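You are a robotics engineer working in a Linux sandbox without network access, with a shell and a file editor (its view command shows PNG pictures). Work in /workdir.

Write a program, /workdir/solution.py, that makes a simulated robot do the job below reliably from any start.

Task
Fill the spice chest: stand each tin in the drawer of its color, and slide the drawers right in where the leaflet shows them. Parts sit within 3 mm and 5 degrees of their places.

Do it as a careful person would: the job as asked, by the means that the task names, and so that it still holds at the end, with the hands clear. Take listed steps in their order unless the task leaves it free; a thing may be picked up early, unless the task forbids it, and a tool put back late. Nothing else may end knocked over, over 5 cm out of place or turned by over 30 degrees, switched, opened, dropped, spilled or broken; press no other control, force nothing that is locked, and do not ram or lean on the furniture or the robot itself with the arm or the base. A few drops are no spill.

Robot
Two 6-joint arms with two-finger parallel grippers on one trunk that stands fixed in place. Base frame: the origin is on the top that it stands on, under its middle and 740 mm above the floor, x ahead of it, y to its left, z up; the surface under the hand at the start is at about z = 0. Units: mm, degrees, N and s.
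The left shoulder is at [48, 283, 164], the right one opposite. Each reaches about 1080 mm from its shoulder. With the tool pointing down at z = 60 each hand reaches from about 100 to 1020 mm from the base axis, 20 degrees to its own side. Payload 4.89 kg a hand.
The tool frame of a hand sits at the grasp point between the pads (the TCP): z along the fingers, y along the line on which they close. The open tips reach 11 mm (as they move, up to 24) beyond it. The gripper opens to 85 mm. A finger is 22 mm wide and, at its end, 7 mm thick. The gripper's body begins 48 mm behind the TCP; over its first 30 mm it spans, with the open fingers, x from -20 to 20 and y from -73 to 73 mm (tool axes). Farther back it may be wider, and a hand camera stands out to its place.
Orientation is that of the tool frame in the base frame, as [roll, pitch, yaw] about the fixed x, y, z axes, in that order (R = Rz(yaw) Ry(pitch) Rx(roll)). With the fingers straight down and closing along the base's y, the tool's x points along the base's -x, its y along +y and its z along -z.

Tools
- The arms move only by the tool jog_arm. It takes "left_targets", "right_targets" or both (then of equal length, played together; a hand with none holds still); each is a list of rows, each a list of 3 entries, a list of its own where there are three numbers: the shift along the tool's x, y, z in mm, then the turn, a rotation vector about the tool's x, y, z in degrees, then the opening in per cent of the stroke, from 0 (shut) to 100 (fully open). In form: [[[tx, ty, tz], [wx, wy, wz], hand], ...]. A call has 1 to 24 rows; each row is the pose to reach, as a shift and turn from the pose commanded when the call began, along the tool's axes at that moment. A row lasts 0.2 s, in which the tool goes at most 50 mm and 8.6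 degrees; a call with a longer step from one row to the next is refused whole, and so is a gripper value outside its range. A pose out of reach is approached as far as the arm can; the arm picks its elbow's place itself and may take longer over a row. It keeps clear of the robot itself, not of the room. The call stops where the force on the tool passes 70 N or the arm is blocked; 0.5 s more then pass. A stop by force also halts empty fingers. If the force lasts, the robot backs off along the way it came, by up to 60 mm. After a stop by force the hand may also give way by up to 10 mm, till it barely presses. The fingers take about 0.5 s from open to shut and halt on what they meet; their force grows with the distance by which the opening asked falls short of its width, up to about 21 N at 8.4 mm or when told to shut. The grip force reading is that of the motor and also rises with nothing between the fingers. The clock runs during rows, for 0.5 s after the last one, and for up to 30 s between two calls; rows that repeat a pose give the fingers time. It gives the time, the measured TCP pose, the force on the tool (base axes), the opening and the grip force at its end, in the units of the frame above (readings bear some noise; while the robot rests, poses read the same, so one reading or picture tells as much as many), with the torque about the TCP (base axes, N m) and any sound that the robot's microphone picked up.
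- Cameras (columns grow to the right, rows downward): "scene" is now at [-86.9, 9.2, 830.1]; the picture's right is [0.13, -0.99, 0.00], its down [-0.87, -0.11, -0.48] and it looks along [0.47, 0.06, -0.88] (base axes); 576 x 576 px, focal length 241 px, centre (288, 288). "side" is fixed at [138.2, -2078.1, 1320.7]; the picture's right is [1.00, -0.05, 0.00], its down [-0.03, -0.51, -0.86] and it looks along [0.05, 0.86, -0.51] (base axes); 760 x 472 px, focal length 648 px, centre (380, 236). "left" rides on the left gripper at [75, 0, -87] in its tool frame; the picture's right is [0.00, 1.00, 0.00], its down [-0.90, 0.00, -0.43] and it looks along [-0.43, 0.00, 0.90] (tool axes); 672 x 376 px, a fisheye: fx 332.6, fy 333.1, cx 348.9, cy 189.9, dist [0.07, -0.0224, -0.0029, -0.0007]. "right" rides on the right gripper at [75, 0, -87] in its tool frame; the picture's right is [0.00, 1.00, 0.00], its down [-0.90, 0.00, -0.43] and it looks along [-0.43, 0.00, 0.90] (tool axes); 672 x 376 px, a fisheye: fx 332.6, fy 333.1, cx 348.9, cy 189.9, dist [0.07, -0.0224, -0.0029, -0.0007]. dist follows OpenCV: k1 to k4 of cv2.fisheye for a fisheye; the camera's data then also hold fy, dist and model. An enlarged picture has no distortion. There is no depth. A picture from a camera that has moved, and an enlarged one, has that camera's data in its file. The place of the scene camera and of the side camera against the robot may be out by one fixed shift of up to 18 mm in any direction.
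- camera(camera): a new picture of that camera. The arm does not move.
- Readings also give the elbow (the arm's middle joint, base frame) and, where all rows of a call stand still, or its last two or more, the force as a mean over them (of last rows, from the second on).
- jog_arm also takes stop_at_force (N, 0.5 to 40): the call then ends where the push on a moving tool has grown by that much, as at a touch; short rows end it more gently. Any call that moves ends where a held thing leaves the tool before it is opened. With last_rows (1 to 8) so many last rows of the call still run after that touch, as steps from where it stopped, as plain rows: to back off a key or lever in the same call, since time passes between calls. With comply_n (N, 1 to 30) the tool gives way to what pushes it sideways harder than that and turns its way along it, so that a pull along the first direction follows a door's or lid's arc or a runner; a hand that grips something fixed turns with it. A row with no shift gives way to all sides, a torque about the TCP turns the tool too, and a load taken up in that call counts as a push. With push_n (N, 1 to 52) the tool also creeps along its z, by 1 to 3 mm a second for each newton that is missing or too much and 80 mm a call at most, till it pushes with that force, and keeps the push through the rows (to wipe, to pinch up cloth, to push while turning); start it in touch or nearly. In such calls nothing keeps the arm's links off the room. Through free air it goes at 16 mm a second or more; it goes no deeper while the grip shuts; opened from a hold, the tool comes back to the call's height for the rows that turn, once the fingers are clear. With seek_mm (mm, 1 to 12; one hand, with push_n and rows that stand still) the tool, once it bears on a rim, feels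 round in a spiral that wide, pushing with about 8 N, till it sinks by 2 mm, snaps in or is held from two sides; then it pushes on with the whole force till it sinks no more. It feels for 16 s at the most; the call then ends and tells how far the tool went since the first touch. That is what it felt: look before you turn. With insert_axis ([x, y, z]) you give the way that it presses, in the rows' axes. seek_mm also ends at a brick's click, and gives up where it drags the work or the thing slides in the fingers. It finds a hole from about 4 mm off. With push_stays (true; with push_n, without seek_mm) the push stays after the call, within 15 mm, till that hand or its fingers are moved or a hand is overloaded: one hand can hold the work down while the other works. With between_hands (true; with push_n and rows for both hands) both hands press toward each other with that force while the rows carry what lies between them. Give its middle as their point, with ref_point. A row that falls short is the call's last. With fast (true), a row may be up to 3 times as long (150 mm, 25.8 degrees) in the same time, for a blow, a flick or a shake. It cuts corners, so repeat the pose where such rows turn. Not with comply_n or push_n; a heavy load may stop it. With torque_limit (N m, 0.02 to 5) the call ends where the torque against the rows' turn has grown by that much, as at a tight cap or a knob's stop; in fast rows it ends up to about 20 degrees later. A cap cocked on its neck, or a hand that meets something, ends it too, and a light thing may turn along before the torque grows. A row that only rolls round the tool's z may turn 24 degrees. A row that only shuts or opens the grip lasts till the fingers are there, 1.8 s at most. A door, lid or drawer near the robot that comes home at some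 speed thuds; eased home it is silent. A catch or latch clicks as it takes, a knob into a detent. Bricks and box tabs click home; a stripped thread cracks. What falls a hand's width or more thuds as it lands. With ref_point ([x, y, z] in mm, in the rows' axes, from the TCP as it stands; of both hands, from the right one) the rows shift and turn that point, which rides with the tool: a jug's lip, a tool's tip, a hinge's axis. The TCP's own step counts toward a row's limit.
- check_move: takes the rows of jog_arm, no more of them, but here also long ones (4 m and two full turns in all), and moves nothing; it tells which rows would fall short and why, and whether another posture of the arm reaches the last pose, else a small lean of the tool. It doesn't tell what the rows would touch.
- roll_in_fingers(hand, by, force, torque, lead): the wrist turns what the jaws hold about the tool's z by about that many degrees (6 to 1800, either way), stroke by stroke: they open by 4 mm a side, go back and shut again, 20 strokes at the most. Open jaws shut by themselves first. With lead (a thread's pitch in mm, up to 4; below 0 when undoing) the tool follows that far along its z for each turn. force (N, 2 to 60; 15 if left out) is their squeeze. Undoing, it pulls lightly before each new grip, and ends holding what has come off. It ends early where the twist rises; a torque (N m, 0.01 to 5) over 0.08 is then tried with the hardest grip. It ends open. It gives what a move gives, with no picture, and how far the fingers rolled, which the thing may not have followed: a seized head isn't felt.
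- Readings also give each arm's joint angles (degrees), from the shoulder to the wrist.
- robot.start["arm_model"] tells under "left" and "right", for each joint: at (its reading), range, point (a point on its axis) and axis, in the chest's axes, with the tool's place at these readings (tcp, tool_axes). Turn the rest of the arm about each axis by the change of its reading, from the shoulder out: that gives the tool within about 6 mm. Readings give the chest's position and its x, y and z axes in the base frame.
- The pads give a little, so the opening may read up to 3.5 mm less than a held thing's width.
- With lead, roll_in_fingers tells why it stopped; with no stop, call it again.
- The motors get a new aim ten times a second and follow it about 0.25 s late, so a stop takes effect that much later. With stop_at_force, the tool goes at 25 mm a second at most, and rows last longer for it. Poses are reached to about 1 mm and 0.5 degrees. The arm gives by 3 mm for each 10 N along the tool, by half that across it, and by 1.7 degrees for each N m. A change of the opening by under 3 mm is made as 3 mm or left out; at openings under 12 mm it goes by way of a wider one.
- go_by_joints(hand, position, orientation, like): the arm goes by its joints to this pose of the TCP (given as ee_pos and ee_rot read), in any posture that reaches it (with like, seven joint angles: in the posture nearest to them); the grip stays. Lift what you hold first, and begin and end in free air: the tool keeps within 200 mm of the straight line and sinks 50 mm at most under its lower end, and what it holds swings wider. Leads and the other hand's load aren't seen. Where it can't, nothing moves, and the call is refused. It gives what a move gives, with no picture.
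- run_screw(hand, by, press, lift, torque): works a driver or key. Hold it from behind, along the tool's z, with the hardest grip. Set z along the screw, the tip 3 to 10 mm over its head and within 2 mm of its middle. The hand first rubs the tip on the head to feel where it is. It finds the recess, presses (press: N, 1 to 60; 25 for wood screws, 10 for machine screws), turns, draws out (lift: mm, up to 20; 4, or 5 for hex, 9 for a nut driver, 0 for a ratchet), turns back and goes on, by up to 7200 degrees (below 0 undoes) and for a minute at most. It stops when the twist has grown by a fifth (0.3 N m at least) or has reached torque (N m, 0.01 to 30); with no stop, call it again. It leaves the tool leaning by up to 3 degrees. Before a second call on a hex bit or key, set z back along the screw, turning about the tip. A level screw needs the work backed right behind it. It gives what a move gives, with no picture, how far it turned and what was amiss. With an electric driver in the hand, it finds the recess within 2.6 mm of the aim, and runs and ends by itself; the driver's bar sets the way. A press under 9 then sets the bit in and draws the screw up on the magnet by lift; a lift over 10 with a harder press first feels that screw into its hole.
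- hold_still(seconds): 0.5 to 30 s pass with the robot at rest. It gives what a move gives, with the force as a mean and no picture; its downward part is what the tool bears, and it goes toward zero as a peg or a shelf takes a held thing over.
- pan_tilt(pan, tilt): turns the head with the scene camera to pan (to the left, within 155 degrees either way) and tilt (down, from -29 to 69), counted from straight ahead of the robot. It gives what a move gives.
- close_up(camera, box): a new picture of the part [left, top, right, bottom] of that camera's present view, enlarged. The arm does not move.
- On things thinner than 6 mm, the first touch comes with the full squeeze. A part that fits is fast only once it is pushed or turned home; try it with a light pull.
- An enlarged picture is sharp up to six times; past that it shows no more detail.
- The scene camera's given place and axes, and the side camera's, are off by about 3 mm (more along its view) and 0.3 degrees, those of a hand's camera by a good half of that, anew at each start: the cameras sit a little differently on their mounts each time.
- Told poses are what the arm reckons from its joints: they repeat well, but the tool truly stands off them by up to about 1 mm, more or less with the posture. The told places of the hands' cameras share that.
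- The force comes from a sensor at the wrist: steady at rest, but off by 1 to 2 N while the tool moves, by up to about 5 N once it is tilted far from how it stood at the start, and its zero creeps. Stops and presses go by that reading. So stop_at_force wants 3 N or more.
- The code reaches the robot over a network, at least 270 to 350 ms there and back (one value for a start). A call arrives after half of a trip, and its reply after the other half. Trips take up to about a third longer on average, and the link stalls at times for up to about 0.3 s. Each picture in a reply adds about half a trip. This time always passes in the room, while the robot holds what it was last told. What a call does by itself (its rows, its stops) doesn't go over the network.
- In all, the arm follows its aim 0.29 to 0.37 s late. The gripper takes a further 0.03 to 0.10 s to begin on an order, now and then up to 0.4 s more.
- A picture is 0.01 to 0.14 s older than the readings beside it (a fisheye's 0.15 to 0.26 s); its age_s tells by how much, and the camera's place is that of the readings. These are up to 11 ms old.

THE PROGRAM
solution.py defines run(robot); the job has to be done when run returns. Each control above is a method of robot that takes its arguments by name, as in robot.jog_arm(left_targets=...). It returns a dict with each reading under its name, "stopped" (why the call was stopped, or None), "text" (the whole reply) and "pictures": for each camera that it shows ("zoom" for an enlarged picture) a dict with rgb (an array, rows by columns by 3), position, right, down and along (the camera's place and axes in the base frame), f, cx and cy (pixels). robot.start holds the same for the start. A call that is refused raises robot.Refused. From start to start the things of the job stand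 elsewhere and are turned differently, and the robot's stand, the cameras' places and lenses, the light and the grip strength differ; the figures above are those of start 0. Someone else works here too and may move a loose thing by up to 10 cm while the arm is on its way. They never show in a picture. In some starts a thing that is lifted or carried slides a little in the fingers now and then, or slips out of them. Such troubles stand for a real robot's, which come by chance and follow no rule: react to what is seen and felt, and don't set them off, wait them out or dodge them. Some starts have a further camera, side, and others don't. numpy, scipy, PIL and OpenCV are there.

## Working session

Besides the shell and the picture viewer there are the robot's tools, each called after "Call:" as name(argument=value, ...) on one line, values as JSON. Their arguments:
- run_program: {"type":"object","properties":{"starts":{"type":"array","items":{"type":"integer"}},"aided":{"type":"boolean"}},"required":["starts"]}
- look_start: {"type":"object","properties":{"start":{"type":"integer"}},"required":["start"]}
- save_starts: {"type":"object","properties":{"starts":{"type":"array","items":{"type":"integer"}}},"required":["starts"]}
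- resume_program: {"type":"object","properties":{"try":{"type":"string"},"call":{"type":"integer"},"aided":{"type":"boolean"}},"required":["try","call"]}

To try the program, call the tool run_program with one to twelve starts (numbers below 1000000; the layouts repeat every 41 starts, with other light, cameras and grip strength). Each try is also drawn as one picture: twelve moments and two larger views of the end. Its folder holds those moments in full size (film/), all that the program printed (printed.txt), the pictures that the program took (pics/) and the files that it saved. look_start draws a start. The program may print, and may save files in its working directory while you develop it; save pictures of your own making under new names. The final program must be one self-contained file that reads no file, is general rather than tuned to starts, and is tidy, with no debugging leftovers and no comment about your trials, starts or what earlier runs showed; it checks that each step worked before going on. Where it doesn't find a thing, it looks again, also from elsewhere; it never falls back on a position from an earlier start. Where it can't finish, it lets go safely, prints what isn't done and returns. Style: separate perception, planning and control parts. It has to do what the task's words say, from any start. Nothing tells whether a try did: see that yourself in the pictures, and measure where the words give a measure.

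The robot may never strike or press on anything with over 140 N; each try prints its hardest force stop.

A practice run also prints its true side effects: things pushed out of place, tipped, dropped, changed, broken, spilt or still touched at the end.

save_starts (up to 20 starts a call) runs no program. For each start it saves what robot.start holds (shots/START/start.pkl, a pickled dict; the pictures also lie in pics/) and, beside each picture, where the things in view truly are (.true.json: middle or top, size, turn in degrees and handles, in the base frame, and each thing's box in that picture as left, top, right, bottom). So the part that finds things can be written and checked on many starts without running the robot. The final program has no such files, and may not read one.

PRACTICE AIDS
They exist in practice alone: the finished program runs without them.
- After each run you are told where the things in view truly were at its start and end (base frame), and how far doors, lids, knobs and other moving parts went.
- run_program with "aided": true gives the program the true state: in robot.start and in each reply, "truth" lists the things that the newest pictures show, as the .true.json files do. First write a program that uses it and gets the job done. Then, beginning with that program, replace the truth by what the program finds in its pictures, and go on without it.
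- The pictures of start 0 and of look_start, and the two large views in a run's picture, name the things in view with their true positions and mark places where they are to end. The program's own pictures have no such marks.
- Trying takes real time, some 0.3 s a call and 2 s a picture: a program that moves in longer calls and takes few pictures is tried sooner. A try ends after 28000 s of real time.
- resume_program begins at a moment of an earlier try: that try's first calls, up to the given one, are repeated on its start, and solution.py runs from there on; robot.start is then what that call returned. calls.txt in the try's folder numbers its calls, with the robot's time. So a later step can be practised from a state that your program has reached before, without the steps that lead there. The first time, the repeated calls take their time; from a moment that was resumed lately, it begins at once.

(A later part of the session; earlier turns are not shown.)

```bash
cd /workdir; wc -l src/*.py; cat build.sh; cat src/00_head.py src/10_geometry.py src/20_models.py
```

```text
    17 src/00_head.py
   139 src/10_geometry.py
   227 src/20_models.py
   337 src/30_views.py
   430 src/35_finding.py
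   162 src/40_routes.py
   402 src/50_moves.py
    81 src/60_control.py
   373 src/70_job.py
  2168 total
#!/bin/bash
cd /workdir; cat src/*.py > solution.py
[ "$1" = final ] || cat dev/hook.py >> solution.py
python3 -c "import ast;ast.parse(open('solution.py').read())" && wc -l solution.py
"""Fill the spice chest: each tin into the drawer of its colour, each drawer into its bay.

The file has five parts: geometry, models, perception, planning and control; the job
itself is put together from them at the end. Units are mm, degrees and N. A pose is a
4 x 4 matrix in the robot's base frame.
"""
import contextlib
import copy
import functools
import itertools
from dataclasses import dataclass, field

import cv2
import numpy as np
from numpy.lib.stride_tricks import sliding_window_view
from scipy.spatial.transform import Rotation


# ======================================================================================
# Geometry
# ======================================================================================

X, Y, Z = np.eye(3)


def unit(v):
    return v / (np.sqrt(dot(v, v))[..., None] + 1e-12)


def dot(a, b):
    return np.einsum("...i,...i->...", a, b)


def turn(vector):
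    """Rotation matrix of a rotation vector in degrees."""
    return Rotation.from_rotvec(np.asarray(vector, float), degrees=True).as_matrix()


def turn_vector(rot):
    return Rotation.from_matrix(rot).as_rotvec(degrees=True)


def frame(rot=None, pos=(0, 0, 0)):
    pose = np.eye(4)
    pose[:3, 3] = pos
    if rot is not None:
        pose[:3, :3] = rot
    return pose


def inverse(pose):
    return frame(pose[:3, :3].T, -pose[:3, :3].T @ pose[:3, 3])


def apply(pose, points):
    return np.asarray(points, float) @ pose[:3, :3].T + pose[:3, 3]


def shifted(pose, offset):
    """The pose moved along the base axes."""
    return frame(pose[:3, :3], pose[:3, 3] + offset)


def slid(pose, offset):
    """The pose moved along its own axes."""
    return pose @ frame(pos=offset)


def heading(pose):
    return np.degrees(np.arctan2(pose[1, 0], pose[0, 0]))


def tilt(pose):
    return np.degrees(np.arccos(np.clip(pose[2, 2], -1, 1)))


def apart(a, b):
    """Distance and angle between two poses."""
    cosine = (np.trace(a[:3, :3].T @ b[:3, :3]) - 1) / 2
    return np.linalg.norm(a[:3, 3] - b[:3, 3]), np.degrees(np.arccos(np.clip(cosine, -1, 1)))


def close(a, b, distance, angle):
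    return bool(np.all(np.less(apart(a, b), (distance, angle))))


def least_turn(a, b):
    """The smallest rotation that takes direction a to direction b."""
    axis = np.cross(a, b)
    return turn(unit(axis) * np.degrees(np.arctan2(np.linalg.norm(axis), a @ b)))


def lattice(*axes):
    return np.stack(np.meshgrid(*axes, indexing="ij"), -1).reshape(-1, len(axes)).astype(float)


class Boxes:
    """A set of oriented boxes."""

    def __init__(self, centre, axes, half):
        self.centre, self.axes, self.half = centre, axes, half

    @classmethod
    def spanning(cls, spans):
        """From rows that begin (x0, x1, y0, y1, z0, z1)."""
        ends = np.array([s[:6] for s in spans], float).reshape(-1, 3, 2)
        axes = np.tile(np.eye(3), (len(ends), 1, 1))
        return cls(ends.mean(2), axes, np.abs(ends[..., 1] - ends[..., 0]) / 2)

    @classmethod
    def joined(cls, sets):
        sets = [cls.spanning([])] + list(sets)
        return cls(*(np.concatenate([getattr(s, name) for s in sets])
                     for name in ("centre", "axes", "half")))

    def at(self, pose):
        return Boxes(apply(pose, self.centre), pose[:3, :3] @ self.axes, self.half)

    def grown(self, margin):
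        return Boxes(self.centre, self.axes, self.half + margin)

    def where(self, keep):
        return Boxes(self.centre[keep], self.axes[keep], self.half[keep])

    def _local(self, points):
        """Points in the frame of each box: (points, boxes, 3)."""
        flat = points @ self.axes.transpose(1, 0, 2).reshape(3, -1)
        return flat.reshape(len(points), -1, 3) - np.einsum("bi,bij->bj", self.centre, self.axes)

    def distances(self, points):
        """Signed distance from each point to each box."""
        out = np.abs(self._local(points)) - self.half
        deepest = np.maximum(np.maximum(out[..., 0], out[..., 1]), out[..., 2])
        out = np.maximum(out, 0)
        return np.sqrt(dot(out, out)) + np.minimum(deepest, 0)

    def distance(self, points):
        if not len(self.centre) or not len(points):
            return np.full(len(points), np.inf)
        return self.distances(points).min(1)

    def sight(self, eye, points):
        """For the rays from the eye through the points: is a box met before the point, or at all?"""
        if not len(self.centre) or not len(points):
            return np.zeros((2, len(points)), bool)
        start = self._local(eye[None])
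        way = self._local(points) - start + 1e-9
        a, b = (-self.half - start) / way, (self.half - start) / way
        low, high = np.minimum(a, b), np.maximum(a, b)
        enter = np.maximum(np.maximum(low[..., 0], low[..., 1]), low[..., 2])
        leave = np.minimum(np.minimum(high[..., 0], high[..., 1]), high[..., 2])
        met = (enter < leave) & (leave > 0)
        return (met & (enter < 1)).any(1), met.any(1)


NOTHING = Boxes.spanning([])

# ======================================================================================
# Models: the parts, the leaflet's plan and the robot
# ======================================================================================

class Shape:
    """A rigid thing made of boxes, each given as (x0, x1, y0, y1, z0, z1, edge radius).

    `faces` are flat-sided and give the edges that pictures are matched against; `trim` only
    hides things and takes up room. `hull` is the coarse form that has to be kept clear.
    """

    def __init__(self, faces, trim=(), hull=None, spacing=3.0):
        self.faces = Boxes.spanning(faces)
        self.trim = Boxes.spanning(trim)
        self.boxes = Boxes.joined([self.faces, self.trim])
        self.hull = Boxes.joined([Boxes.spanning(hull or faces), self.trim])
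        self.corners = np.concatenate([c + h * lattice(*[(-1, 1)] * 3)
                                       for c, h in zip(self.hull.centre, self.hull.half)])
        self.low, self.high = self.corners.min(0), self.corners.max(0)
        self.middle = (self.low + self.high) / 2
        self.size = np.linalg.norm(self.high - self.low) / 2
        self.spacing, self.girth = spacing, 1.45 * (self.high - self.low).sum()
        self.skin = np.concatenate([self.corners, self._box_edges(self.hull, 10.0)[0]])
        self._find_edges(np.array([f[6] for f in faces], float), spacing)

    @staticmethod
    def _box_edges(boxes, spacing):
        """Points along all box edges, the two face normals there, and their boxes' numbers."""
        rows = []
        for index, (centre, half) in enumerate(zip(boxes.centre, boxes.half)):
            for axis, sign_a, sign_b in itertools.product(range(3), (-1, 1), (-1, 1)):
                along, a, b = np.roll(np.eye(3), -axis, 0) * [[1], [sign_a], [sign_b]]
                count = max(1, round(2 * half[axis] / spacing))
                for share in (np.arange(count) + 0.5) / count * 2 - 1:
                    rows.append([*(centre + (a + b + share * along) * half), *a, *b, index])
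        rows = np.array(rows)
        return rows[:, :3], rows[:, 3:6], rows[:, 6:9], rows[:, 9].astype(int)

    def _find_edges(self, radii, spacing):
        """Keeps the box edges that are edges of the whole thing, outer or inner."""
        points, a, b, index = self._box_edges(self.faces, spacing)

        def filled(direction):
            return self.boxes.distance(points + 0.2 * direction) < 0

        past_a, past_b, past_both = filled(a - b), filled(b - a), filled(a + b)
        outer = ~(past_a | past_b | past_both)
        inner = past_both & (past_a ^ past_b)
        a = np.where((inner & past_a)[:, None], -a, a)
        b = np.where((inner & past_b)[:, None], -b, b)
        keep = outer | inner
        self.radius = (radii[index] * outer)[keep]
        self.normal_a, self.normal_b, self.outer = a[keep], b[keep], outer[keep]
        self.spine = points[keep] - self.radius[:, None] * (self.normal_a + self.normal_b)
        self.tangent = np.cross(self.normal_a, self.normal_b)


# All parts have z up and x along the way that the drawers slide in. A tin's origin is the
# middle of its foot, a drawer's the middle of the lower back edge of its front plate, and the
# chest's lies under the middle of the front of its plinth.
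TIN_LENGTH, TIN_WIDTH, TIN_HEIGHT = 54.0, 38.0, 44.0
TIN = Shape([(-26.7, 26.7, -18.7, 18.7, 0, 38.4, 2.0), (-27, 27, -19, 19, 38.4, 44, 1.5)],
            hull=[(-27, 27, -19, 19, 0, 44)])

TRAY_LENGTH, TRAY_WIDTH, TRAY_HEIGHT = 65.8, 49.8, 21.8
PLATE_THICKNESS, PLATE_SIZE = 6.8, 57.0
KNOB_REACH, KNOB_HEIGHT = 23.0, 22.0
TIN_SEAT, TIN_PLAY = frame(pos=(31, 0, 4)), np.array([3.5, 1.5, 0])
_PLATE = (-6.8, 0, -28.5, 28.5, 0, 57, 1.0)
_TRAY = [(0, 61.8, 20.9, 24.9, 0, 21.8, 0.4), (0, 61.8, -24.9, -20.9, 0, 21.8, 0.4),
         (61.8, 65.8, -22.2, 22.2, 0, 21.8, 0.4), (0, 61.8, -20.9, 20.9, 0, 4, 0)]
_KNOB = [(-23, -15, -7, 7, 15, 29), (-15, -6.8, -4, 4, 18, 26)]
_TRAY_CORNERS = [(61.8, 63.8, -24.3, 24.3, 0, 21.8)]
DRAWER = Shape([_PLATE] + _TRAY, _KNOB + _TRAY_CORNERS,
               hull=[_PLATE, (0, 65.8, -24.9, 24.9, 0, 21.8)])
FULL_DRAWER = Shape([_PLATE, *_TRAY, (4, 58, -19, 19, 4, 48, 1.5)], _KNOB + _TRAY_CORNERS,
                    hull=[_PLATE, (0, 65.8, -24.9, 24.9, 0, 21.8), (2, 60, -20, 20, 4, 48)])

BAY_PITCH, POST_WIDTH, BAY_HEIGHT = 63.5, 11.6, 51.3


def _tier(front, floor, bays):
    """The posts and the back wall of one row of bays."""
    middles, half, top = (np.arange(bays + 1) - bays / 2) * BAY_PITCH, POST_WIDTH / 2, floor + BAY_HEIGHT
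    return ([(front, 156, y - half, y + half, floor, top, 1.0) for y in middles]
            + [(front + 72, 156, middles[0] + half, middles[-1] - half, floor, top, 0)])


CHEST = Shape([(1, 156, -111.6, 111.6, 0, 28, 1.0), (38.6, 156, -103.6, 103.6, 79.3, 91.2, 1.0),
               (78.6, 156, -72, 72, 142.5, 153, 1.0)] + _tier(39.8, 28, 3) + _tier(79.8, 91.2, 2),
              trim=[(146, 156, -70, 70, 153, 166), (146, 156, -40, 40, 166, 186)], spacing=4.0)
BAYS = {"lower left": (38.6, BAY_PITCH, 28), "lower middle": (38.6, 0, 28),
        "lower right": (38.6, -BAY_PITCH, 28),
        "upper left": (78.6, BAY_PITCH / 2, 91.2), "upper right": (78.6, -BAY_PITCH / 2, 91.2)}

# The leaflet's steps in their order.
LEAFLET = {"red": "lower left", "yellow": "lower middle", "blue": "lower right",
           "green": "upper left", "cream": "upper right"}

BOARD_THICKNESS = 14.0
BOARD = Shape([(-160, 160, -380, 380, 0, BOARD_THICKNESS, 0.5)], spacing=12.0)

FULL_OPENING, FINGER_WIDTH = 85.0, 22.0


# The two finger pads of a fully open hand, in the tool frame.
PADS = Shape([(-x, x, side * y0, side * y1, z0, z1, 0.1) for side in (-1, 1)
              for x, y0, y1, z0, z1 in ((11, 42.4, 44, -26.3, 7.5), (11.3, 44, 49, -26.3, 7.1),
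                                        (6, 42.4, 49, 7.5, 11))], spacing=1.5)


def tip_reach(opening):
    """How far the fingertips reach beyond the tool point; they swing forward as they close."""
    return np.sqrt(57.15 ** 2 - (opening / 2 - 5) ** 2) - 32.3


def string_of_balls(a, b, radius, count):
    """Balls (x, y, z, radius) in a row from a to b; a and b may be arrays of points."""
    centres = np.moveaxis(np.linspace(a, b, count), 0, -2)
    return np.concatenate([centres, np.full(centres.shape[:-1] + (1,), radius)], -1)


def balls_at(poses, balls):
    """Balls that are given in a frame, for each of some poses of that frame."""
    placed = np.tile(balls, (len(poses), 1, 1))
    placed[..., :3] = balls[:, :3] @ poses[:, :3, :3].transpose(0, 2, 1) + poses[:, None, :3, 3]
    return placed


@functools.cache
def hand_balls(opening):
    """The gripper with its camera as balls in the tool frame."""
    y, tip = opening / 2, tip_reach(opening)
    crank = (49 + 0.12 * opening, -63 - 0.28 * opening)
    finger = [string_of_balls((x, y + 3.3, tip - 3), (x, y + 3.3, tip - 35), 3.4, 7)
              for x in (-8, 0, 8)]
    for side in (-1, 1):
        finger += [string_of_balls((5 * side, y + 9.5, tip - 10), (5 * side, y + 9.5, tip - 40), 3.6, 5),
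                   string_of_balls((6 * side, y + 10, tip - 47), (6 * side, y + 24, tip - 51), 8.5, 2),
                   string_of_balls((6 * side, y + 25, tip - 60), (6 * side, crank[0] + 4, crank[1]), 8.5, 3),
                   string_of_balls((13 * side, y + 7.5, tip - 44.5), (13 * side, 13, -77), 6.7, 7)]
    finger = np.concatenate(finger)
    rim = [(26 * np.cos(a), 26 * np.sin(a), -114, 13) for a in np.arange(8) * np.pi / 4]
    return np.concatenate([
        finger, finger * (1, -1, 1, 1), rim,
        string_of_balls((0, -14, -68), (0, 14, -68), 20, 2),
        string_of_balls((0, -24, -88), (0, 24, -88), 20, 3),
        string_of_balls((0, 0, -138), (0, 0, -213), 41, 4),
        string_of_balls((-43, -9, -94), (-43, 9, -94), 14, 2),
        string_of_balls((-43, -9, -112), (-43, 9, -112), 14, 2),
        [(52, 0, -117, 11), (81, 0, -100, 21)]])


class Arm:
    """Kinematics and bulk of one arm; `side` is 1 for the left one and -1 for the right one."""

    UPPER, FORE, SHOULDER_OFFSET, WRIST_OFFSET, WRIST, TOOL = 425., 392., 138., 134., 100., 242.
    LOW = np.array([-165, -90, 14, -60, 25, -170])
    HIGH = np.array([165, 105, 159, 265, 155, 170])

    def __init__(self, name, side):
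        self.name, self.side = name, side
        self.base = np.array([60, 420 * side, 164.0])
        self.column = np.concatenate([
            string_of_balls(self.base - 120 * Z, self.base + 10 * Z, 63, 5),
            [(*self.base[:2], 0, 79)]])

    def _solve(self, poses):
        s, tool_x, tool_z = self.side, poses[:, :3, 0], poses[:, :3, 2]
        centre = poses[:, :3, 3] - self.TOOL * tool_z - self.base
        with np.errstate(invalid="ignore"):
            swing = (np.arctan2(centre[:, 1], centre[:, 0])
                     + s * np.arcsin(self.WRIST_OFFSET / np.hypot(centre[:, 0], centre[:, 1])))
            out = np.stack([np.cos(swing), np.sin(swing), 0 * swing], -1)
            left = np.cross(Z, out)
            link = unit(np.cross(tool_z, left))
            wrist = centre - self.WRIST * link
            u, v = dot(wrist, out), wrist[:, 2]
            elbow = np.arccos((u * u + v * v - self.UPPER ** 2 - self.FORE ** 2)
                              / (2 * self.UPPER * self.FORE))
        lift = np.arctan2(u, v) - np.arctan2(self.FORE * np.sin(elbow),
                                             self.UPPER + self.FORE * np.cos(elbow))
        joints = np.degrees([-s * swing, lift, elbow,
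                             lift + elbow + np.arctan2(link[:, 2], dot(link, out)),
                             np.arccos(np.clip(-s * dot(tool_z, left), -1, 1)),
                             s * np.arctan2(dot(tool_x, np.cross(tool_z, link)), -dot(tool_x, link))])
        knee = self.UPPER * (np.sin(lift)[:, None] * out + np.cos(lift)[:, None] * Z)
        return joints.T, -s * left, self.base + knee, self.base + wrist, self.base + centre

    def joints(self, poses):
        return self._solve(np.reshape(poses, (-1, 4, 4)))[0]

    def reaches(self, poses):
        joints = self.joints(poses)
        return ((joints > self.LOW) & (joints < self.HIGH)).all(1)

    def links(self, poses):
        """Balls for the shoulder with the upper arm, for the forearm and for the wrist."""
        _, inward, knee, wrist, centre = self._solve(np.reshape(poses, (-1, 4, 4)))
        offset = self.SHOULDER_OFFSET * inward
        upper = [string_of_balls(self.base + 0.4 * offset, self.base + 1.05 * offset, 64, 3),
                 string_of_balls(self.base + offset, knee + offset, 53, 10)]
        fore = [string_of_balls(knee + offset, knee, 62, 3),
                string_of_balls(knee, wrist - 0.92 * offset, 46, 9)]
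        hand = [string_of_balls(wrist - offset, wrist + 0.1 * offset, 45, 4),
                string_of_balls(wrist, centre, 45, 3)]
        return [np.concatenate(part, 1) for part in (upper, fore, hand)]

    def balls(self, pose, opening):
        """The whole arm in one posture."""
        parts = [balls_at(pose[None], hand_balls(round(opening))), *self.links(pose)]
        return np.concatenate([self.column] + [part[0] for part in parts])


ARMS = {"left": Arm("left", 1), "right": Arm("right", -1)}

# The mast between the arms, with the head camera on top, and its foot.
MAST = np.concatenate([string_of_balls((0, 0, 100), (-170, 0, 780), 24, 22),
                       [(-110, 0, 850, 80), (0, 0, 15, 50), (45, 0, 90, 30)]])
MAST_FOOT = Boxes.spanning([(-50, 50, -50, 50, 0, 85), (-120, 76, -29, 29, 80, 104)])


def pointing_down(x, y, z, yaw=0.0):
    """Tool pose with the fingers straight down; at yaw 0 the camera is on the robot's side."""
    return frame(turn(yaw * Z) @ np.diag([-1.0, 1, -1]), (x, y, z))
```

```bash
cd /workdir; cat src/40_routes.py src/50_moves.py
```

```text
# ======================================================================================
# Planning: free room and routes
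# ======================================================================================

# The gaps that an arm keeps: to the room, to the rest of the robot, and to things that it passes.
ROOM_MARGIN, ROBOT_MARGIN, TRANSIT_MARGIN = 12.0, 26.0, 10.0


def surroundings(origin, left_wall=648.0):
    """Room that the arms keep out of, laid out from where the chest was found: the shelf overhead
    with its brackets, the wall on the left, the leaflet behind and the next job on the right."""
    overhead = [(x, 900, -2000, 2000, z, 1500) for x, z in ((40, 675), (90, 633), (150, 590), (220, 500))]
    spans = overhead + [(-2000, 900, left_wall, 2000, 0, 1500), (196, 900, -2000, 2000, 0, 100),
                        (240, 900, -2000, 2000, 0, 280), (-300, 900, -2000, -590, 0, 72)]
    return Boxes.spanning(spans).at(frame(pos=origin))


def unseen_surroundings(left_arm):
    """The same at its tightest, for as long as the chest is not found. Where the left arm is, is free."""
    extent = (left_arm[:, 1] + left_arm[:, 3]).max()
    return surroundings((280, 0, 0), max(648.0, extent + ROOM_MARGIN + TRANSIT_MARGIN))


UNSEEN_WORK = Boxes.spanning([(90, 600, -330, 330, 0, 88), (270, 600, -330, 330, 0, 215)])


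class FreeRoom:
    """Tells how much room one arm has among things and furniture, with the other arm standing still."""

    def __init__(self, arm, things, furniture, other_arm):
        self.arm, self.things = arm, things
        self.fixed = Boxes.joined([furniture.grown(ROOM_MARGIN), MAST_FOOT.grown(6)])
        self.robot = np.concatenate([other_arm, MAST - (0, 0, 0, ROBOT_MARGIN - ROOM_MARGIN)])

    def gaps(self, poses, opening, load=None):
        """Over the poses, the least gap to the things and the least to spare toward all else.

        Both are minus infinity if a pose is out of reach. `load` holds balls for what the hand
        carries, in the tool frame.
        """
        poses = np.reshape(poses, (-1, 4, 4))
        if not self.arm.reaches(poses).all():
            return np.full(2, -np.inf)
        return np.min([(30.0, 30.0)] + [self._gaps(poses[i:i + 6], opening, load)
                                        for i in range(0, len(poses), 6)], 0)

    def clearance(self, poses, opening, load=None):
        return self.gaps(poses, opening, load).min()

    def _gaps(self, poses, opening, load):
        hand = balls_at(poses, hand_balls(round(opening)))
        upper, fore, wrist = self.arm.links(poses)
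        own = np.concatenate([upper, fore[:, :-3], np.tile(self.arm.column, (len(poses), 1, 1))], 1)
        gaps = [(np.inf, self._between(np.concatenate([hand, wrist[:, -2:]], 1), own) - ROBOT_MARGIN)]
        for part in (hand, upper, fore, wrist):
            things, fixed, robot = self._round(part.reshape(-1, 4))
            gaps.append((things, min(fixed, robot - ROBOT_MARGIN)))
        if load is not None:
            load = balls_at(poses, load)
            things, fixed, robot = self._round(load.reshape(-1, 4))
            gaps.append((min(things, robot + 4, self._between(load, own) + 4), fixed))
        return np.min(gaps, 0)

    def _round(self, balls):
        """The gaps from these balls to the things or the top, to the furniture, and to the robot."""
        centres, radii = balls[:, :3], balls[:, 3]
        middle = centres.mean(0)
        extent = (np.linalg.norm(centres - middle, axis=1) + radii).max() + 30 + ROBOT_MARGIN
        things, fixed = (boxes.where(boxes.distances(middle[None])[0] < extent).distance(centres)
                         for boxes in (self.things, self.fixed))
        robot = self.robot[np.linalg.norm(self.robot[:, :3] - middle, axis=1) - self.robot[:, 3] < extent]
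        return ((np.minimum(things, centres[:, 2]) - radii).min(), (fixed - radii).min(),
                self._between(balls[None], robot[None]))

    @staticmethod
    def _between(a, b):
        if not b.size:
            return np.inf
        p, q = a[..., :3], b[..., :3]
        squared = dot(p, p)[:, :, None] + dot(q, q)[:, None] - 2 * p @ q.transpose(0, 2, 1)
        return (np.sqrt(np.maximum(squared, 0)) - a[:, :, None, 3] - b[:, None, :, 3]).min()

    def allows(self, path, opening, load=None, margin=TRANSIT_MARGIN):
        """Whether a path of straight legs is free, and does not wind the wrist past its end.

        The path may begin and end in a tight place, but must not be tighter on the way.
        """
        poses = np.concatenate([leg.sampled(8, 4) for leg in path])
        if not self.arm.reaches(poses).all() or np.abs(np.diff(self.arm.joints(poses), axis=0)).max() > 40:
            return False
        ends = poses[[0, -1]]
        at_ends = np.minimum(self.gaps(ends, opening, load) - 1, (margin, 3.0))
        midway = np.linalg.norm(poses[:, None, :3, 3] - ends[:, :3, 3], axis=2).min(1) > 35
        return all(np.all(self.gaps(some, opening, load) >= least) for some, least in (
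            (poses[::6], at_ends), (poses[midway], (margin, at_ends[1])), (poses[~midway], at_ends)))

    def route(self, start, goal, opening, load=None):
        """A short, low and free path between two poses, or None."""
        if self.clearance(goal, opening, load) < 0:
            return None
        joints = self.arm.joints([start, goal])
        spin = self.arm.side * (np.diff(joints[:, 5]) - np.diff(joints[:, 0]))[0]
        paths = (Leg.through(start, goal, corners, spin) for corners in self._detours(start[:3, 3], goal[:3, 3]))
        return next((path for path in paths if self.allows(path, opening, load)), None)

    def _detours(self, a, b):
        """Candidate corner lists from a to b, the cheapest first."""
        side, options = self.arm.side, []
        for level in (0, 130, 165, 200, 250, 310, 380):
            if 0 < level <= min(a[2], b[2]):
                continue
            over_a, over_b = np.maximum(a, (-1e9, -1e9, level)), np.maximum(b, (-1e9, -1e9, level))
            y, z = (over_a + over_b)[1:] / 2
            vias = [[], [(230, y, z)], [(200, a[1], over_a[2]), (200, b[1], over_b[2])],
                    [(230, 120 * side, min(z, 360))], [(330, y, min(z, 300))],
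                    [(150, 60 * side, 380)], [(120, 50 * side, 460)], [(300, 250 * side, min(z, 330))]]
            for via in vias:
                corners = np.array([a, over_a, *via, over_b, b], float)
                length = np.linalg.norm(np.diff(corners, axis=0), axis=1).sum()
                options.append((length + 1.5 * max(level, min(a[2], b[2])) + 25 * len(via), corners))
        return [corners for _, corners in sorted(options, key=lambda option: option[0])]


class Leg:
    """A straight move. The tool spins about the vertical by about `spin` and leans as needed."""

    def __init__(self, start, end, spin=0.0):
        self.start, self.end = start, end
        quaternion = Rotation.from_matrix(end[:3, :3] @ start[:3, :3].T).as_quat()
        twist = 2 * np.degrees(np.arctan2(quaternion[2], quaternion[3]))
        self.spin = twist + 360 * np.round((spin - twist) / 360)
        self.lean = turn_vector(turn(-self.spin * Z) @ end[:3, :3] @ start[:3, :3].T)
        self.length = np.linalg.norm(end[:3, 3] - start[:3, 3])
        self.angle = np.hypot(self.spin, np.linalg.norm(self.lean))

    def at(self, shares):
        shares = np.reshape(shares, (-1, 1))
        poses = np.tile(self.start, (len(shares), 1, 1))
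        poses[:, :3, :3] = turn(shares * self.spin * Z) @ turn(shares * self.lean) @ self.start[:3, :3]
        poses[:, :3, 3] += shares * (self.end[:3, 3] - self.start[:3, 3])
        return poses

    def sampled(self, step, angle_step):
        count = int(max(self.length / step, self.angle / angle_step)) + 2
        return self.at(np.linspace(0, 1, count))

    @classmethod
    def through(cls, start, goal, corners, spin):
        """Legs through the corners; the first and the last one, up and down, do not turn."""
        whole = cls(start, goal, spin)
        lengths = np.linalg.norm(np.diff(corners[1:-1], axis=0), axis=1) + 1e-6
        shares = np.concatenate([[0, 0], np.cumsum(lengths) / lengths.sum(), [1]])
        poses = whole.at(shares)
        poses[:, :3, 3] = corners
        legs = [cls(a, b, share * whole.spin) for a, b, share in zip(poses, poses[1:], np.diff(shares))]
        return [leg for leg in legs if leg.length > 0.5 or leg.angle > 0.5] or [whole]

    @classmethod
    def chain(cls, *poses):
        return [cls(a, b) for a, b in zip(poses, poses[1:])]


# ======================================================================================
# Planning: grasps and moves
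# ======================================================================================

HOVER = 70.0
STEEPEST_LEAN = 52.0
# How far past an expected touch the hand aims.
OVERSHOOT = 4.0
PARKED = {hand: pointing_down(0, 190 * arm.side, 715, -70 * arm.side) for hand, arm in ARMS.items()}
OTHER = {"left": "right", "right": "left"}


@dataclass(eq=False)
class Grasp:
    """The tool's pose in the frame of the thing, the width between the pads, and a dislike."""

    tool: np.ndarray
    width: float
    cost: float = 0.0

    def as_taken(self, tool):
        """The grasp of a hand that shut at `tool`; the pads draw the thing square between them."""
        off = inverse(self.tool) @ tool
        return Grasp(self.tool @ frame(turn(turn_vector(off[:3, :3]) * Y), off[:3, 3] * (1, 0, 1)), self.width)


def ring_of_grasps(shape, closing, width, places):
    """Grasps that close along one axis and come from all round it.

    Each place is a point, how far the fingertips reach past it, and a cost.
    """
    grasps, balls = [], hand_balls(min(width + 7, FULL_OPENING))
    for angle, side, (point, depth, cost) in itertools.product(range(0, 360, 15), (1, -1), places):
        way = turn(angle * closing) @ np.roll(closing, 1)
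        tool = frame(np.array([np.cross(side * closing, way), side * closing, way]).T,
                     np.add(point, (depth - tip_reach(width)) * way))
        if (shape.boxes.distance(apply(tool, balls[:, :3])) - balls[:, 3]).min() > 1.8:
            grasps.append(Grasp(tool, width, cost))
    return grasps


GRASPS = {
    TIN: ring_of_grasps(TIN, Y, TIN_WIDTH, [((0, 0, 22), 6, 0), ((0, 0, 22), -2, 1),
                                            ((9, 0, 22), -2, 9), ((-9, 0, 22), -2, 9)])
    + ring_of_grasps(TIN, X, TIN_LENGTH, [((0, 0, 22), 4, 5), ((0, 7, 22), 0, 14), ((0, -7, 22), 0, 14)])
    + ring_of_grasps(TIN, Z, TIN_HEIGHT, [((0, 0, 22), 4, 5)]),
    DRAWER: ring_of_grasps(DRAWER, Y, TRAY_WIDTH, [((23, 0, 11), 8, 0), ((23, 0, 11), 3, 5),
                                                   ((35, 0, 11), 8, 8), ((35, 0, 11), 3, 12),
                                                   ((48, 0, 11), 8, 16)])
    + ring_of_grasps(DRAWER, Y, PLATE_SIZE, [((-3.4, 0, 30), 4, 14)])
    + ring_of_grasps(DRAWER, X, PLATE_THICKNESS, [((-3.4, 0, 42), 8, 12), ((-3.4, 0, 46), 8, 16)])
    + ring_of_grasps(DRAWER, X, TRAY_LENGTH + PLATE_THICKNESS, [((29.5, 0, 13), -10, 40)])}

# Ways to lie other than upright, for turning a thing over in two moves.
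SIDE_RESTS = {TIN: (Y, -Y, X, -X), DRAWER: (Y, -Y, -X)}

# In the frame of a bay: the lane in which its drawer is lowered and slid in.
LANE = Boxes.spanning([(-112, -8, -54, 54, -5, 150)])
# In the frame of the chest: where no part is put out of the way.
FORECOURT = Boxes.spanning([(-85, 0, -130, 130, 0, 100)])


def lean(tool):
    return np.degrees(np.arccos(np.clip(-tool[..., 2, 2], -1, 1)))


@dataclass
class Move:
    """Carry a thing to a goal, which is a pose in the frame of the `anchor` if there is one."""

    thing: Thing
    hand: str
    grasp: Grasp
    goal: np.ndarray
    anchor: Thing = None

    @property
    def target(self):
        return self.goal if self.anchor is None else self.anchor.pose @ self.goal


@dataclass
class Push:
    """Push a drawer that lies in the mouth of its bay right in."""

    thing: Thing
    hand: str


@dataclass
class Way:
    """Tool poses from free air to the work, and the opening for coming or going empty."""

    poses: list
    opening: float


class Planner:
    """Chooses the next move. `hand` is the one that is out; `grip` is how it holds the scene's
    held thing; `assumed` gives things other poses than they have, or takes them away.

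    `margin` is the least gap that the fingers keep. A move that is under way makes do with less.
    `mishaps` are the hands and tool poses with which something has gone wrong.
    """

    def __init__(self, scene, hand, grip=None, margin=2.0, mishaps=(), assumed=()):
        self.scene, self.hand, self.grip, self.margin, self.mishaps = scene, hand, grip, margin, mishaps
        self.layout = {thing: thing.pose for thing in scene.things} | dict(assumed)
        self.hands = [hand] if scene.held else [hand, OTHER[hand]]
        self._ways_to_take = {}

    def assuming(self, changes):
        return Planner(self.scene, self.hand, self.grip, self.margin, self.mishaps, self.layout | changes)

    def shunned(self, hand, tool):
        """What has gone wrong twice is not tried again."""
        return sum(hand == other and close(tool, pose, 8, 10) for other, pose in self.mishaps) > 1

    def room(self, hand, without=()):
        things = Boxes.joined(thing.shape.boxes.at(pose) for thing, pose in self.layout.items()
                              if pose is not None and thing not in without)
        return FreeRoom(ARMS[hand], things, surroundings(self.scene.room_origin), parked_balls(OTHER[hand]))

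    def load(self, group, tool, slack=0.0):
        """What a hand at `tool` carries, as balls in the tool frame."""
        points = np.concatenate([apply(inverse(tool) @ self.layout[thing], thing.shape.skin) for thing in group])
        return np.column_stack([points, np.full(len(points), -slack)])

    def group(self, thing):
        return [thing, *self.scene.riders(thing)]

    # ----- can a hand get at it?

    def access(self, hand, group, grasp):
        """The way by which a hand lifts the group from where it lies, or sets it there."""
        tool = self.layout[group[0]] @ grasp.tool
        room = self.room(hand, without=group)
        if (lean(tool) > STEEPEST_LEAN or self.shunned(hand, tool)
                or room.clearance(tool, grasp.width) < self.margin - 1):
            return None
        opening = self._opening(hand, tool, grasp)
        if opening is None:
            return None
        load = self.load(group, tool, slack=2.5)
        for first in (6 * Z, 3 * Z - 25 * self.scene.chest.pose[:3, 0]):
            poses = [shifted(tool, first + rise * Z) for rise in (HOVER, 45, 20, 0)]
            if room.clearance(poses, grasp.width, load) > self.margin - 1:
                return Way([poses[0], poses[-1], tool], opening)
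        return None

    def _opening(self, hand, tool, grasp, extras=(18, 12, 7)):
        """The opening with which the empty hand best comes and goes along its fingers."""
        room, poses = self.room(hand), [slid(tool, -back * Z) for back in (0, 12, 25, 45, HOVER)]
        best = (self.margin - 0.5, None)
        for extra in extras:
            opening = min(grasp.width + extra, FULL_OPENING)
            gap = room.clearance(poses, opening)
            if gap > best[0] + 0.5:
                best = (gap, opening)
            if gap > 2.9:
                break
        return best[1]

    def way_to_take(self, thing, hand, grasp):
        if (hand, grasp, thing) not in self._ways_to_take:
            self._ways_to_take[hand, grasp, thing] = self.access(hand, self.group(thing), grasp)
        return self._ways_to_take[hand, grasp, thing]

    def way_to_deliver(self, move):
        """Two poses to stop at and look, then those at which the thing touches down."""
        if move.anchor is self.scene.chest:
            return self._way_into_bay(move)
        there = self.assuming(self.scene.moving(move.thing, move.target))
        way = there.access(move.hand, self.group(move.thing), move.grasp)
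        if way is None or not close(way.poses[1], way.poses[2], 10, 1):
            return None
        above, _, tool = way.poses
        if move.anchor is None:
            return Way([above, shifted(tool, 12 * Z), tool], way.opening)
        aside = slid(shifted(above, 15 * Z), -35 * X)
        if there.room(move.hand).clearance(aside, move.grasp.width) < TRANSIT_MARGIN:
            aside = above
        return Way([aside, shifted(tool, (TRAY_HEIGHT + 6) * Z), tool], way.opening)

    def _way_into_bay(self, move):
        group, grasp = self.group(move.thing), move.grasp

        def tool_at(out, up):
            return slid(move.target, (-out, 0, up)) @ grasp.tool

        if lean(tool_at(0, 0)) > 25 or self.shunned(move.hand, tool_at(0, 0)):
            return None
        entry, room = TRAY_LENGTH + 7, self.room(move.hand, without=group)
        load = self.load(group, self.layout[move.thing] @ grasp.tool)
        if room.clearance([tool_at(entry, up) for up in (HOVER, 45, 20, 4)], grasp.width, load) < self.margin:
            return None
        for out in range(30, 55, 2):
            if room.clearance([tool_at(back, 0) for back in (out, entry)], grasp.width) < 2:
                continue
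            there = self.assuming(self.scene.moving(move.thing, slid(move.target, -out * X)))
            opening = there._opening(move.hand, tool_at(out, 0), grasp, extras=(10, 7))
            if opening is not None:
                return Way([tool_at(entry, HOVER), tool_at(entry, 6), tool_at(entry, 0), tool_at(out, 0)], opening)
        return None

    def way_to_push(self, push):
        """Down before the knob with shut fingers, then along the bay."""
        colour = push.thing.colour
        bay, left = self.scene.bay(colour), self.scene.way_left(colour)
        if left is None:
            return None
        sideways = apply(inverse(bay) @ push.thing.pose, -KNOB_REACH * X)[1]
        at_knob = pointing_down(-KNOB_REACH - FINGER_WIDTH / 2, 0, KNOB_HEIGHT - 12 + tip_reach(0))
        before = bay @ shifted(at_knob, (-left - 6, sideways, 0))
        poses = [shifted(before, HOVER * Z), before, bay @ shifted(at_knob, OVERSHOOT * X)]
        room = self.room(push.hand, without=self.group(push.thing))
        samples = np.concatenate([leg.sampled(8, 4) for leg in Leg.chain(*poses)])
        free = room.clearance(samples, 0.0) > self.margin - 0.5 and not self.shunned(push.hand, poses[-1])
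        return Way(poses, 0.0) if free else None

    # ----- single moves

    def _holds(self, thing, goal):
        """(cost, hand, grasp) for the grasps that lean little enough here and at the goal."""
        if thing is self.scene.held:
            return [(0.0, self.hand, self.grip)]
        grasps = GRASPS[thing.shape]
        tools = np.array([grasp.tool for grasp in grasps])
        here, there = lean(self.layout[thing] @ tools), lean(goal @ tools)
        costs = 0.3 * (here + there) + [grasp.cost for grasp in grasps]
        holds = [(costs[i] + 15 * (hand != self.hand), hand, grasps[i]) for hand in self.hands
                 for i in np.flatnonzero(np.maximum(here, there) < STEEPEST_LEAN)]
        return sorted(holds, key=lambda hold: hold[0])

    def carry(self, thing, goals, anchor=None, limit=np.inf, suits=lambda goal: True):
        """A move to the first of the goals that suits and can be reached at a cost within the limit."""
        held = thing is self.scene.held
        for goal in goals:
            holds = (hold for hold in self._holds(thing, goal if anchor is None else anchor.pose @ goal)
                     if hold[0] < limit and (held or self.way_to_take(thing, *hold[1:])))
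            for count, (_, hand, grasp) in enumerate(itertools.islice(holds, 40 if anchor else 16)):
                if count == 0 and not suits(goal):
                    break
                move = Move(thing, hand, grasp, goal, anchor)
                way, tool = self.way_to_deliver(move), self.layout[thing] @ grasp.tool
                if way and self.room(hand, without=self.group(thing)).route(
                        tool if held else self.way_to_take(thing, hand, grasp).poses[0], way.poses[0],
                        grasp.width, self.load(self.group(thing), tool)):
                    return move
        return None

    def seat_tin(self, colour):
        tin, drawer = self.scene.tins[colour], self.scene.drawers[colour]
        seats = [TIN_SEAT, TIN_SEAT @ frame(turn(180 * Z))]
        seats.sort(key=lambda seat: apart(drawer.pose @ seat, tin.pose)[1])
        return self.carry(tin, seats, drawer, limit=14) or self.carry(tin, seats, drawer, limit=36)

    def insert_drawer(self, colour):
        return self.carry(self.scene.drawers[colour], [frame(pos=BAYS[LEAFLET[colour]])],
                          self.scene.chest, limit=34)

    def push_drawer(self, colour):
        pushes = (Push(self.scene.drawers[colour], hand) for hand in self.hands)
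        return next((push for push in pushes if self.way_to_push(push)), None)

    # ----- putting things where they are easier to work with

    def level_under(self, shape, pose):
        """The height of the board or of the top, if the thing's whole footprint is over one of them."""
        points = apply(inverse(self.scene.board.pose) @ pose, shape.corners)
        beyond = (np.abs(points[:, :2]) - BOARD.high[:2]).max(1)
        return BOARD_THICKNESS if beyond.max() < 6 else 0.0 if beyond.min() > 1 else None

    def _plain_grasps(self, shape):
        upright = [grasp for grasp in GRASPS[shape] if lean(grasp.tool) < 1]
        if shape is DRAWER:
            return [grasp for grasp in upright if grasp.cost == 0 and grasp.tool[0, 0] < 0]
        return [grasp for grasp in upright if grasp.cost == 1]

    def handy(self, thing, pose):
        """Whether the job can go on from this pose: the tin goes in and the drawer lifts out."""
        tin, drawer = self.scene.tins[thing.colour], self.scene.drawers[thing.colour]
        seat = (pose if thing is drawer else drawer.pose) @ TIN_SEAT
        seated = self.assuming({thing: pose} | {tin: seat})
        seating = [hand for hand in ARMS if any(seated.access(hand, [tin], grasp)
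                                                for grasp in self._plain_grasps(TIN))]
        if thing is tin:
            there = self.assuming({tin: pose})
            return any(all(there.access(hand, [tin], grasp) for grasp in self._plain_grasps(TIN))
                       for hand in seating or ARMS)
        return bool(seating) and any(seated.access(hand, [drawer, tin], grasp)
                                     for hand in ARMS for grasp in self._plain_grasps(DRAWER))

    def ready_for_tin(self, drawer):
        level = self.level_under(DRAWER, drawer.pose)
        return (tilt(drawer.pose) < 3 and level is not None and abs(drawer.pose[2, 3] - level) < 3
                and self.handy(drawer, drawer.pose))

    def spots(self, thing, ups, barred):
        """Free, flat places outside the `barred` boxes, the best first, with one of the thing's
        directions `ups` upward."""
        scene, shape, chest = self.scene, thing.shape, self.scene.chest.pose
        others = [other.shape.boxes.at(pose) for other, pose in self.layout.items()
                  if pose is not None and other not in (scene.board, *self.group(thing))]
        others = Boxes.joined(others + [MAST_FOOT.grown(20), barred])
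        places = apply(chest, lattice(np.arange(-220, 130, 20), np.arange(-340, 341, 20), [10]))
        gaps = others.distance(places)
        keep = (gaps > 35) & (places[:, 0] > 110)
        places, gaps = places[keep], gaps[keep]
        ideal = apply(chest, (-75, 0, 0))
        place_costs = (0.25 * np.linalg.norm(places - thing.middle, axis=1)
                       + 0.3 * np.linalg.norm(places - ideal, axis=1) + 2 * np.maximum(shape.size + 35 - gaps, 0))
        rots = spun(ups, 30)
        turn_costs = np.array([0.15 * apart(frame(rot), thing.pose)[1]
                               + 0.3 * abs(heading(rot)) * (shape is DRAWER) for rot in rots])
        for index in np.argsort((place_costs[:, None] + turn_costs).ravel())[:4000]:
            place, rot = places[index // len(rots)], rots[index % len(rots)]
            pose = frame(rot, place - rot @ shape.middle)
            level = self.level_under(shape, pose)
            if level is not None:
                pose = shifted(pose, (level - apply(pose, shape.corners)[:, 2].min()) * Z)
                skin = apply(pose, shape.skin)
                edge = np.abs(apply(inverse(scene.board.pose), skin)[:, :2]) - BOARD.high[:2]
                if others.distance(skin).min() > 14 and np.abs(edge.max(1)).min() > 5:
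                    yield pose

    def put_aside(self, thing, *boxes):
        return self.restage(thing, Boxes.joined([FORECOURT.at(self.scene.chest.pose), *boxes]))

    def restage(self, thing, barred=NOTHING):
        """A move that leaves the thing upright and handy or, failing that, a step nearer to it."""
        def some(ups, count):
            spread = []
            for pose in self.spots(thing, ups, barred):
                if not any(close(pose, other, 45, 10) for other in spread):
                    spread.append(pose)
                    if len(spread) == count:
                        break
            return spread

        upright, handy = some([Z], 70), functools.cache(lambda key: self.handy(thing, by_key[key]))
        by_key = {id(pose): pose for pose in upright}
        for limit in (14, 30, np.inf):
            move = self.carry(thing, upright, limit=limit, suits=lambda pose: handy(id(pose)))
            if move:
                return move
        move = self.carry(thing, upright)
        if move is None and (tilt(thing.pose) > 60 or thing is self.scene.held):
            move = self.carry(thing, some(SIDE_RESTS[thing.shape], 120))
        return move

    # ----- what to do next

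    def next_move(self, colour, play):
        """The next move toward having this colour's drawer filled and in, or None.

        A tin that stands more than `play` off the middle of its tray is stood there again.
        """
        scene, held = self.scene, self.scene.held
        tin, drawer = scene.tins[colour], scene.drawers[colour]
        lane = LANE.at(scene.bay(colour))
        in_lane = [part for part in self._loose_parts() if part not in (held, *self.group(drawer), tin)
                   and lane.distance(apply(part.pose, part.shape.skin)).min() < 0]
        if in_lane:
            subject, tries = in_lane[0], [lambda plan: plan.put_aside(in_lane[0])]
        elif scene.loaded(colour) and scene.way_left(colour) is not None:
            subject, tries = None, [lambda plan: plan.push_drawer(colour)]
        elif scene.loaded(colour):
            subject, tries = drawer, [lambda plan: plan.insert_drawer(colour), lambda plan: plan.restage(drawer)]
            if held is None and scene.off_centre(colour) > play:
                tries.insert(0, lambda plan: plan.seat_tin(colour))
        elif held is not drawer and self.ready_for_tin(drawer):
            subject, tries = tin, [lambda plan: plan.seat_tin(colour), lambda plan: plan.restage(tin)]
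        else:
            subject, tries = drawer, [lambda plan: plan.restage(drawer)]
        if held not in (None, subject):
            return self.put_aside(held)
        return next(filter(None, (attempt(self) for attempt in tries)), None) or self._make_room(
            subject or drawer, tries)

    def _loose_parts(self):
        """The parts that may be moved: not those in the bays, and a filled drawer as one."""
        riders = self.scene.carried()
        return [part for part in self.scene.parts if part.pose is not None and part not in riders]

    def _make_room(self, subject, tries):
        """A move that takes away a neighbour which stands in the way of all the tries."""
        if self.scene.held:
            return None
        distance = {part: np.linalg.norm(part.middle - subject.middle) for part in self._loose_parts()
                    if part is not subject}
        near = sorted((part for part in distance if distance[part] < 150), key=distance.get)
        in_the_way = [part for part in near[:3] if any(
            attempt(self.assuming(self.scene.moving(part, None))) for attempt in tries)]
        round_it = Boxes.spanning([(-110, 110) * 3]).at(frame(pos=subject.middle))
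        return next(filter(None, (self.put_aside(part, round_it) for part in in_the_way or near)), None)


@functools.cache
def parked_balls(hand):
    return ARMS[hand].balls(PARKED[hand], FULL_OPENING)
```

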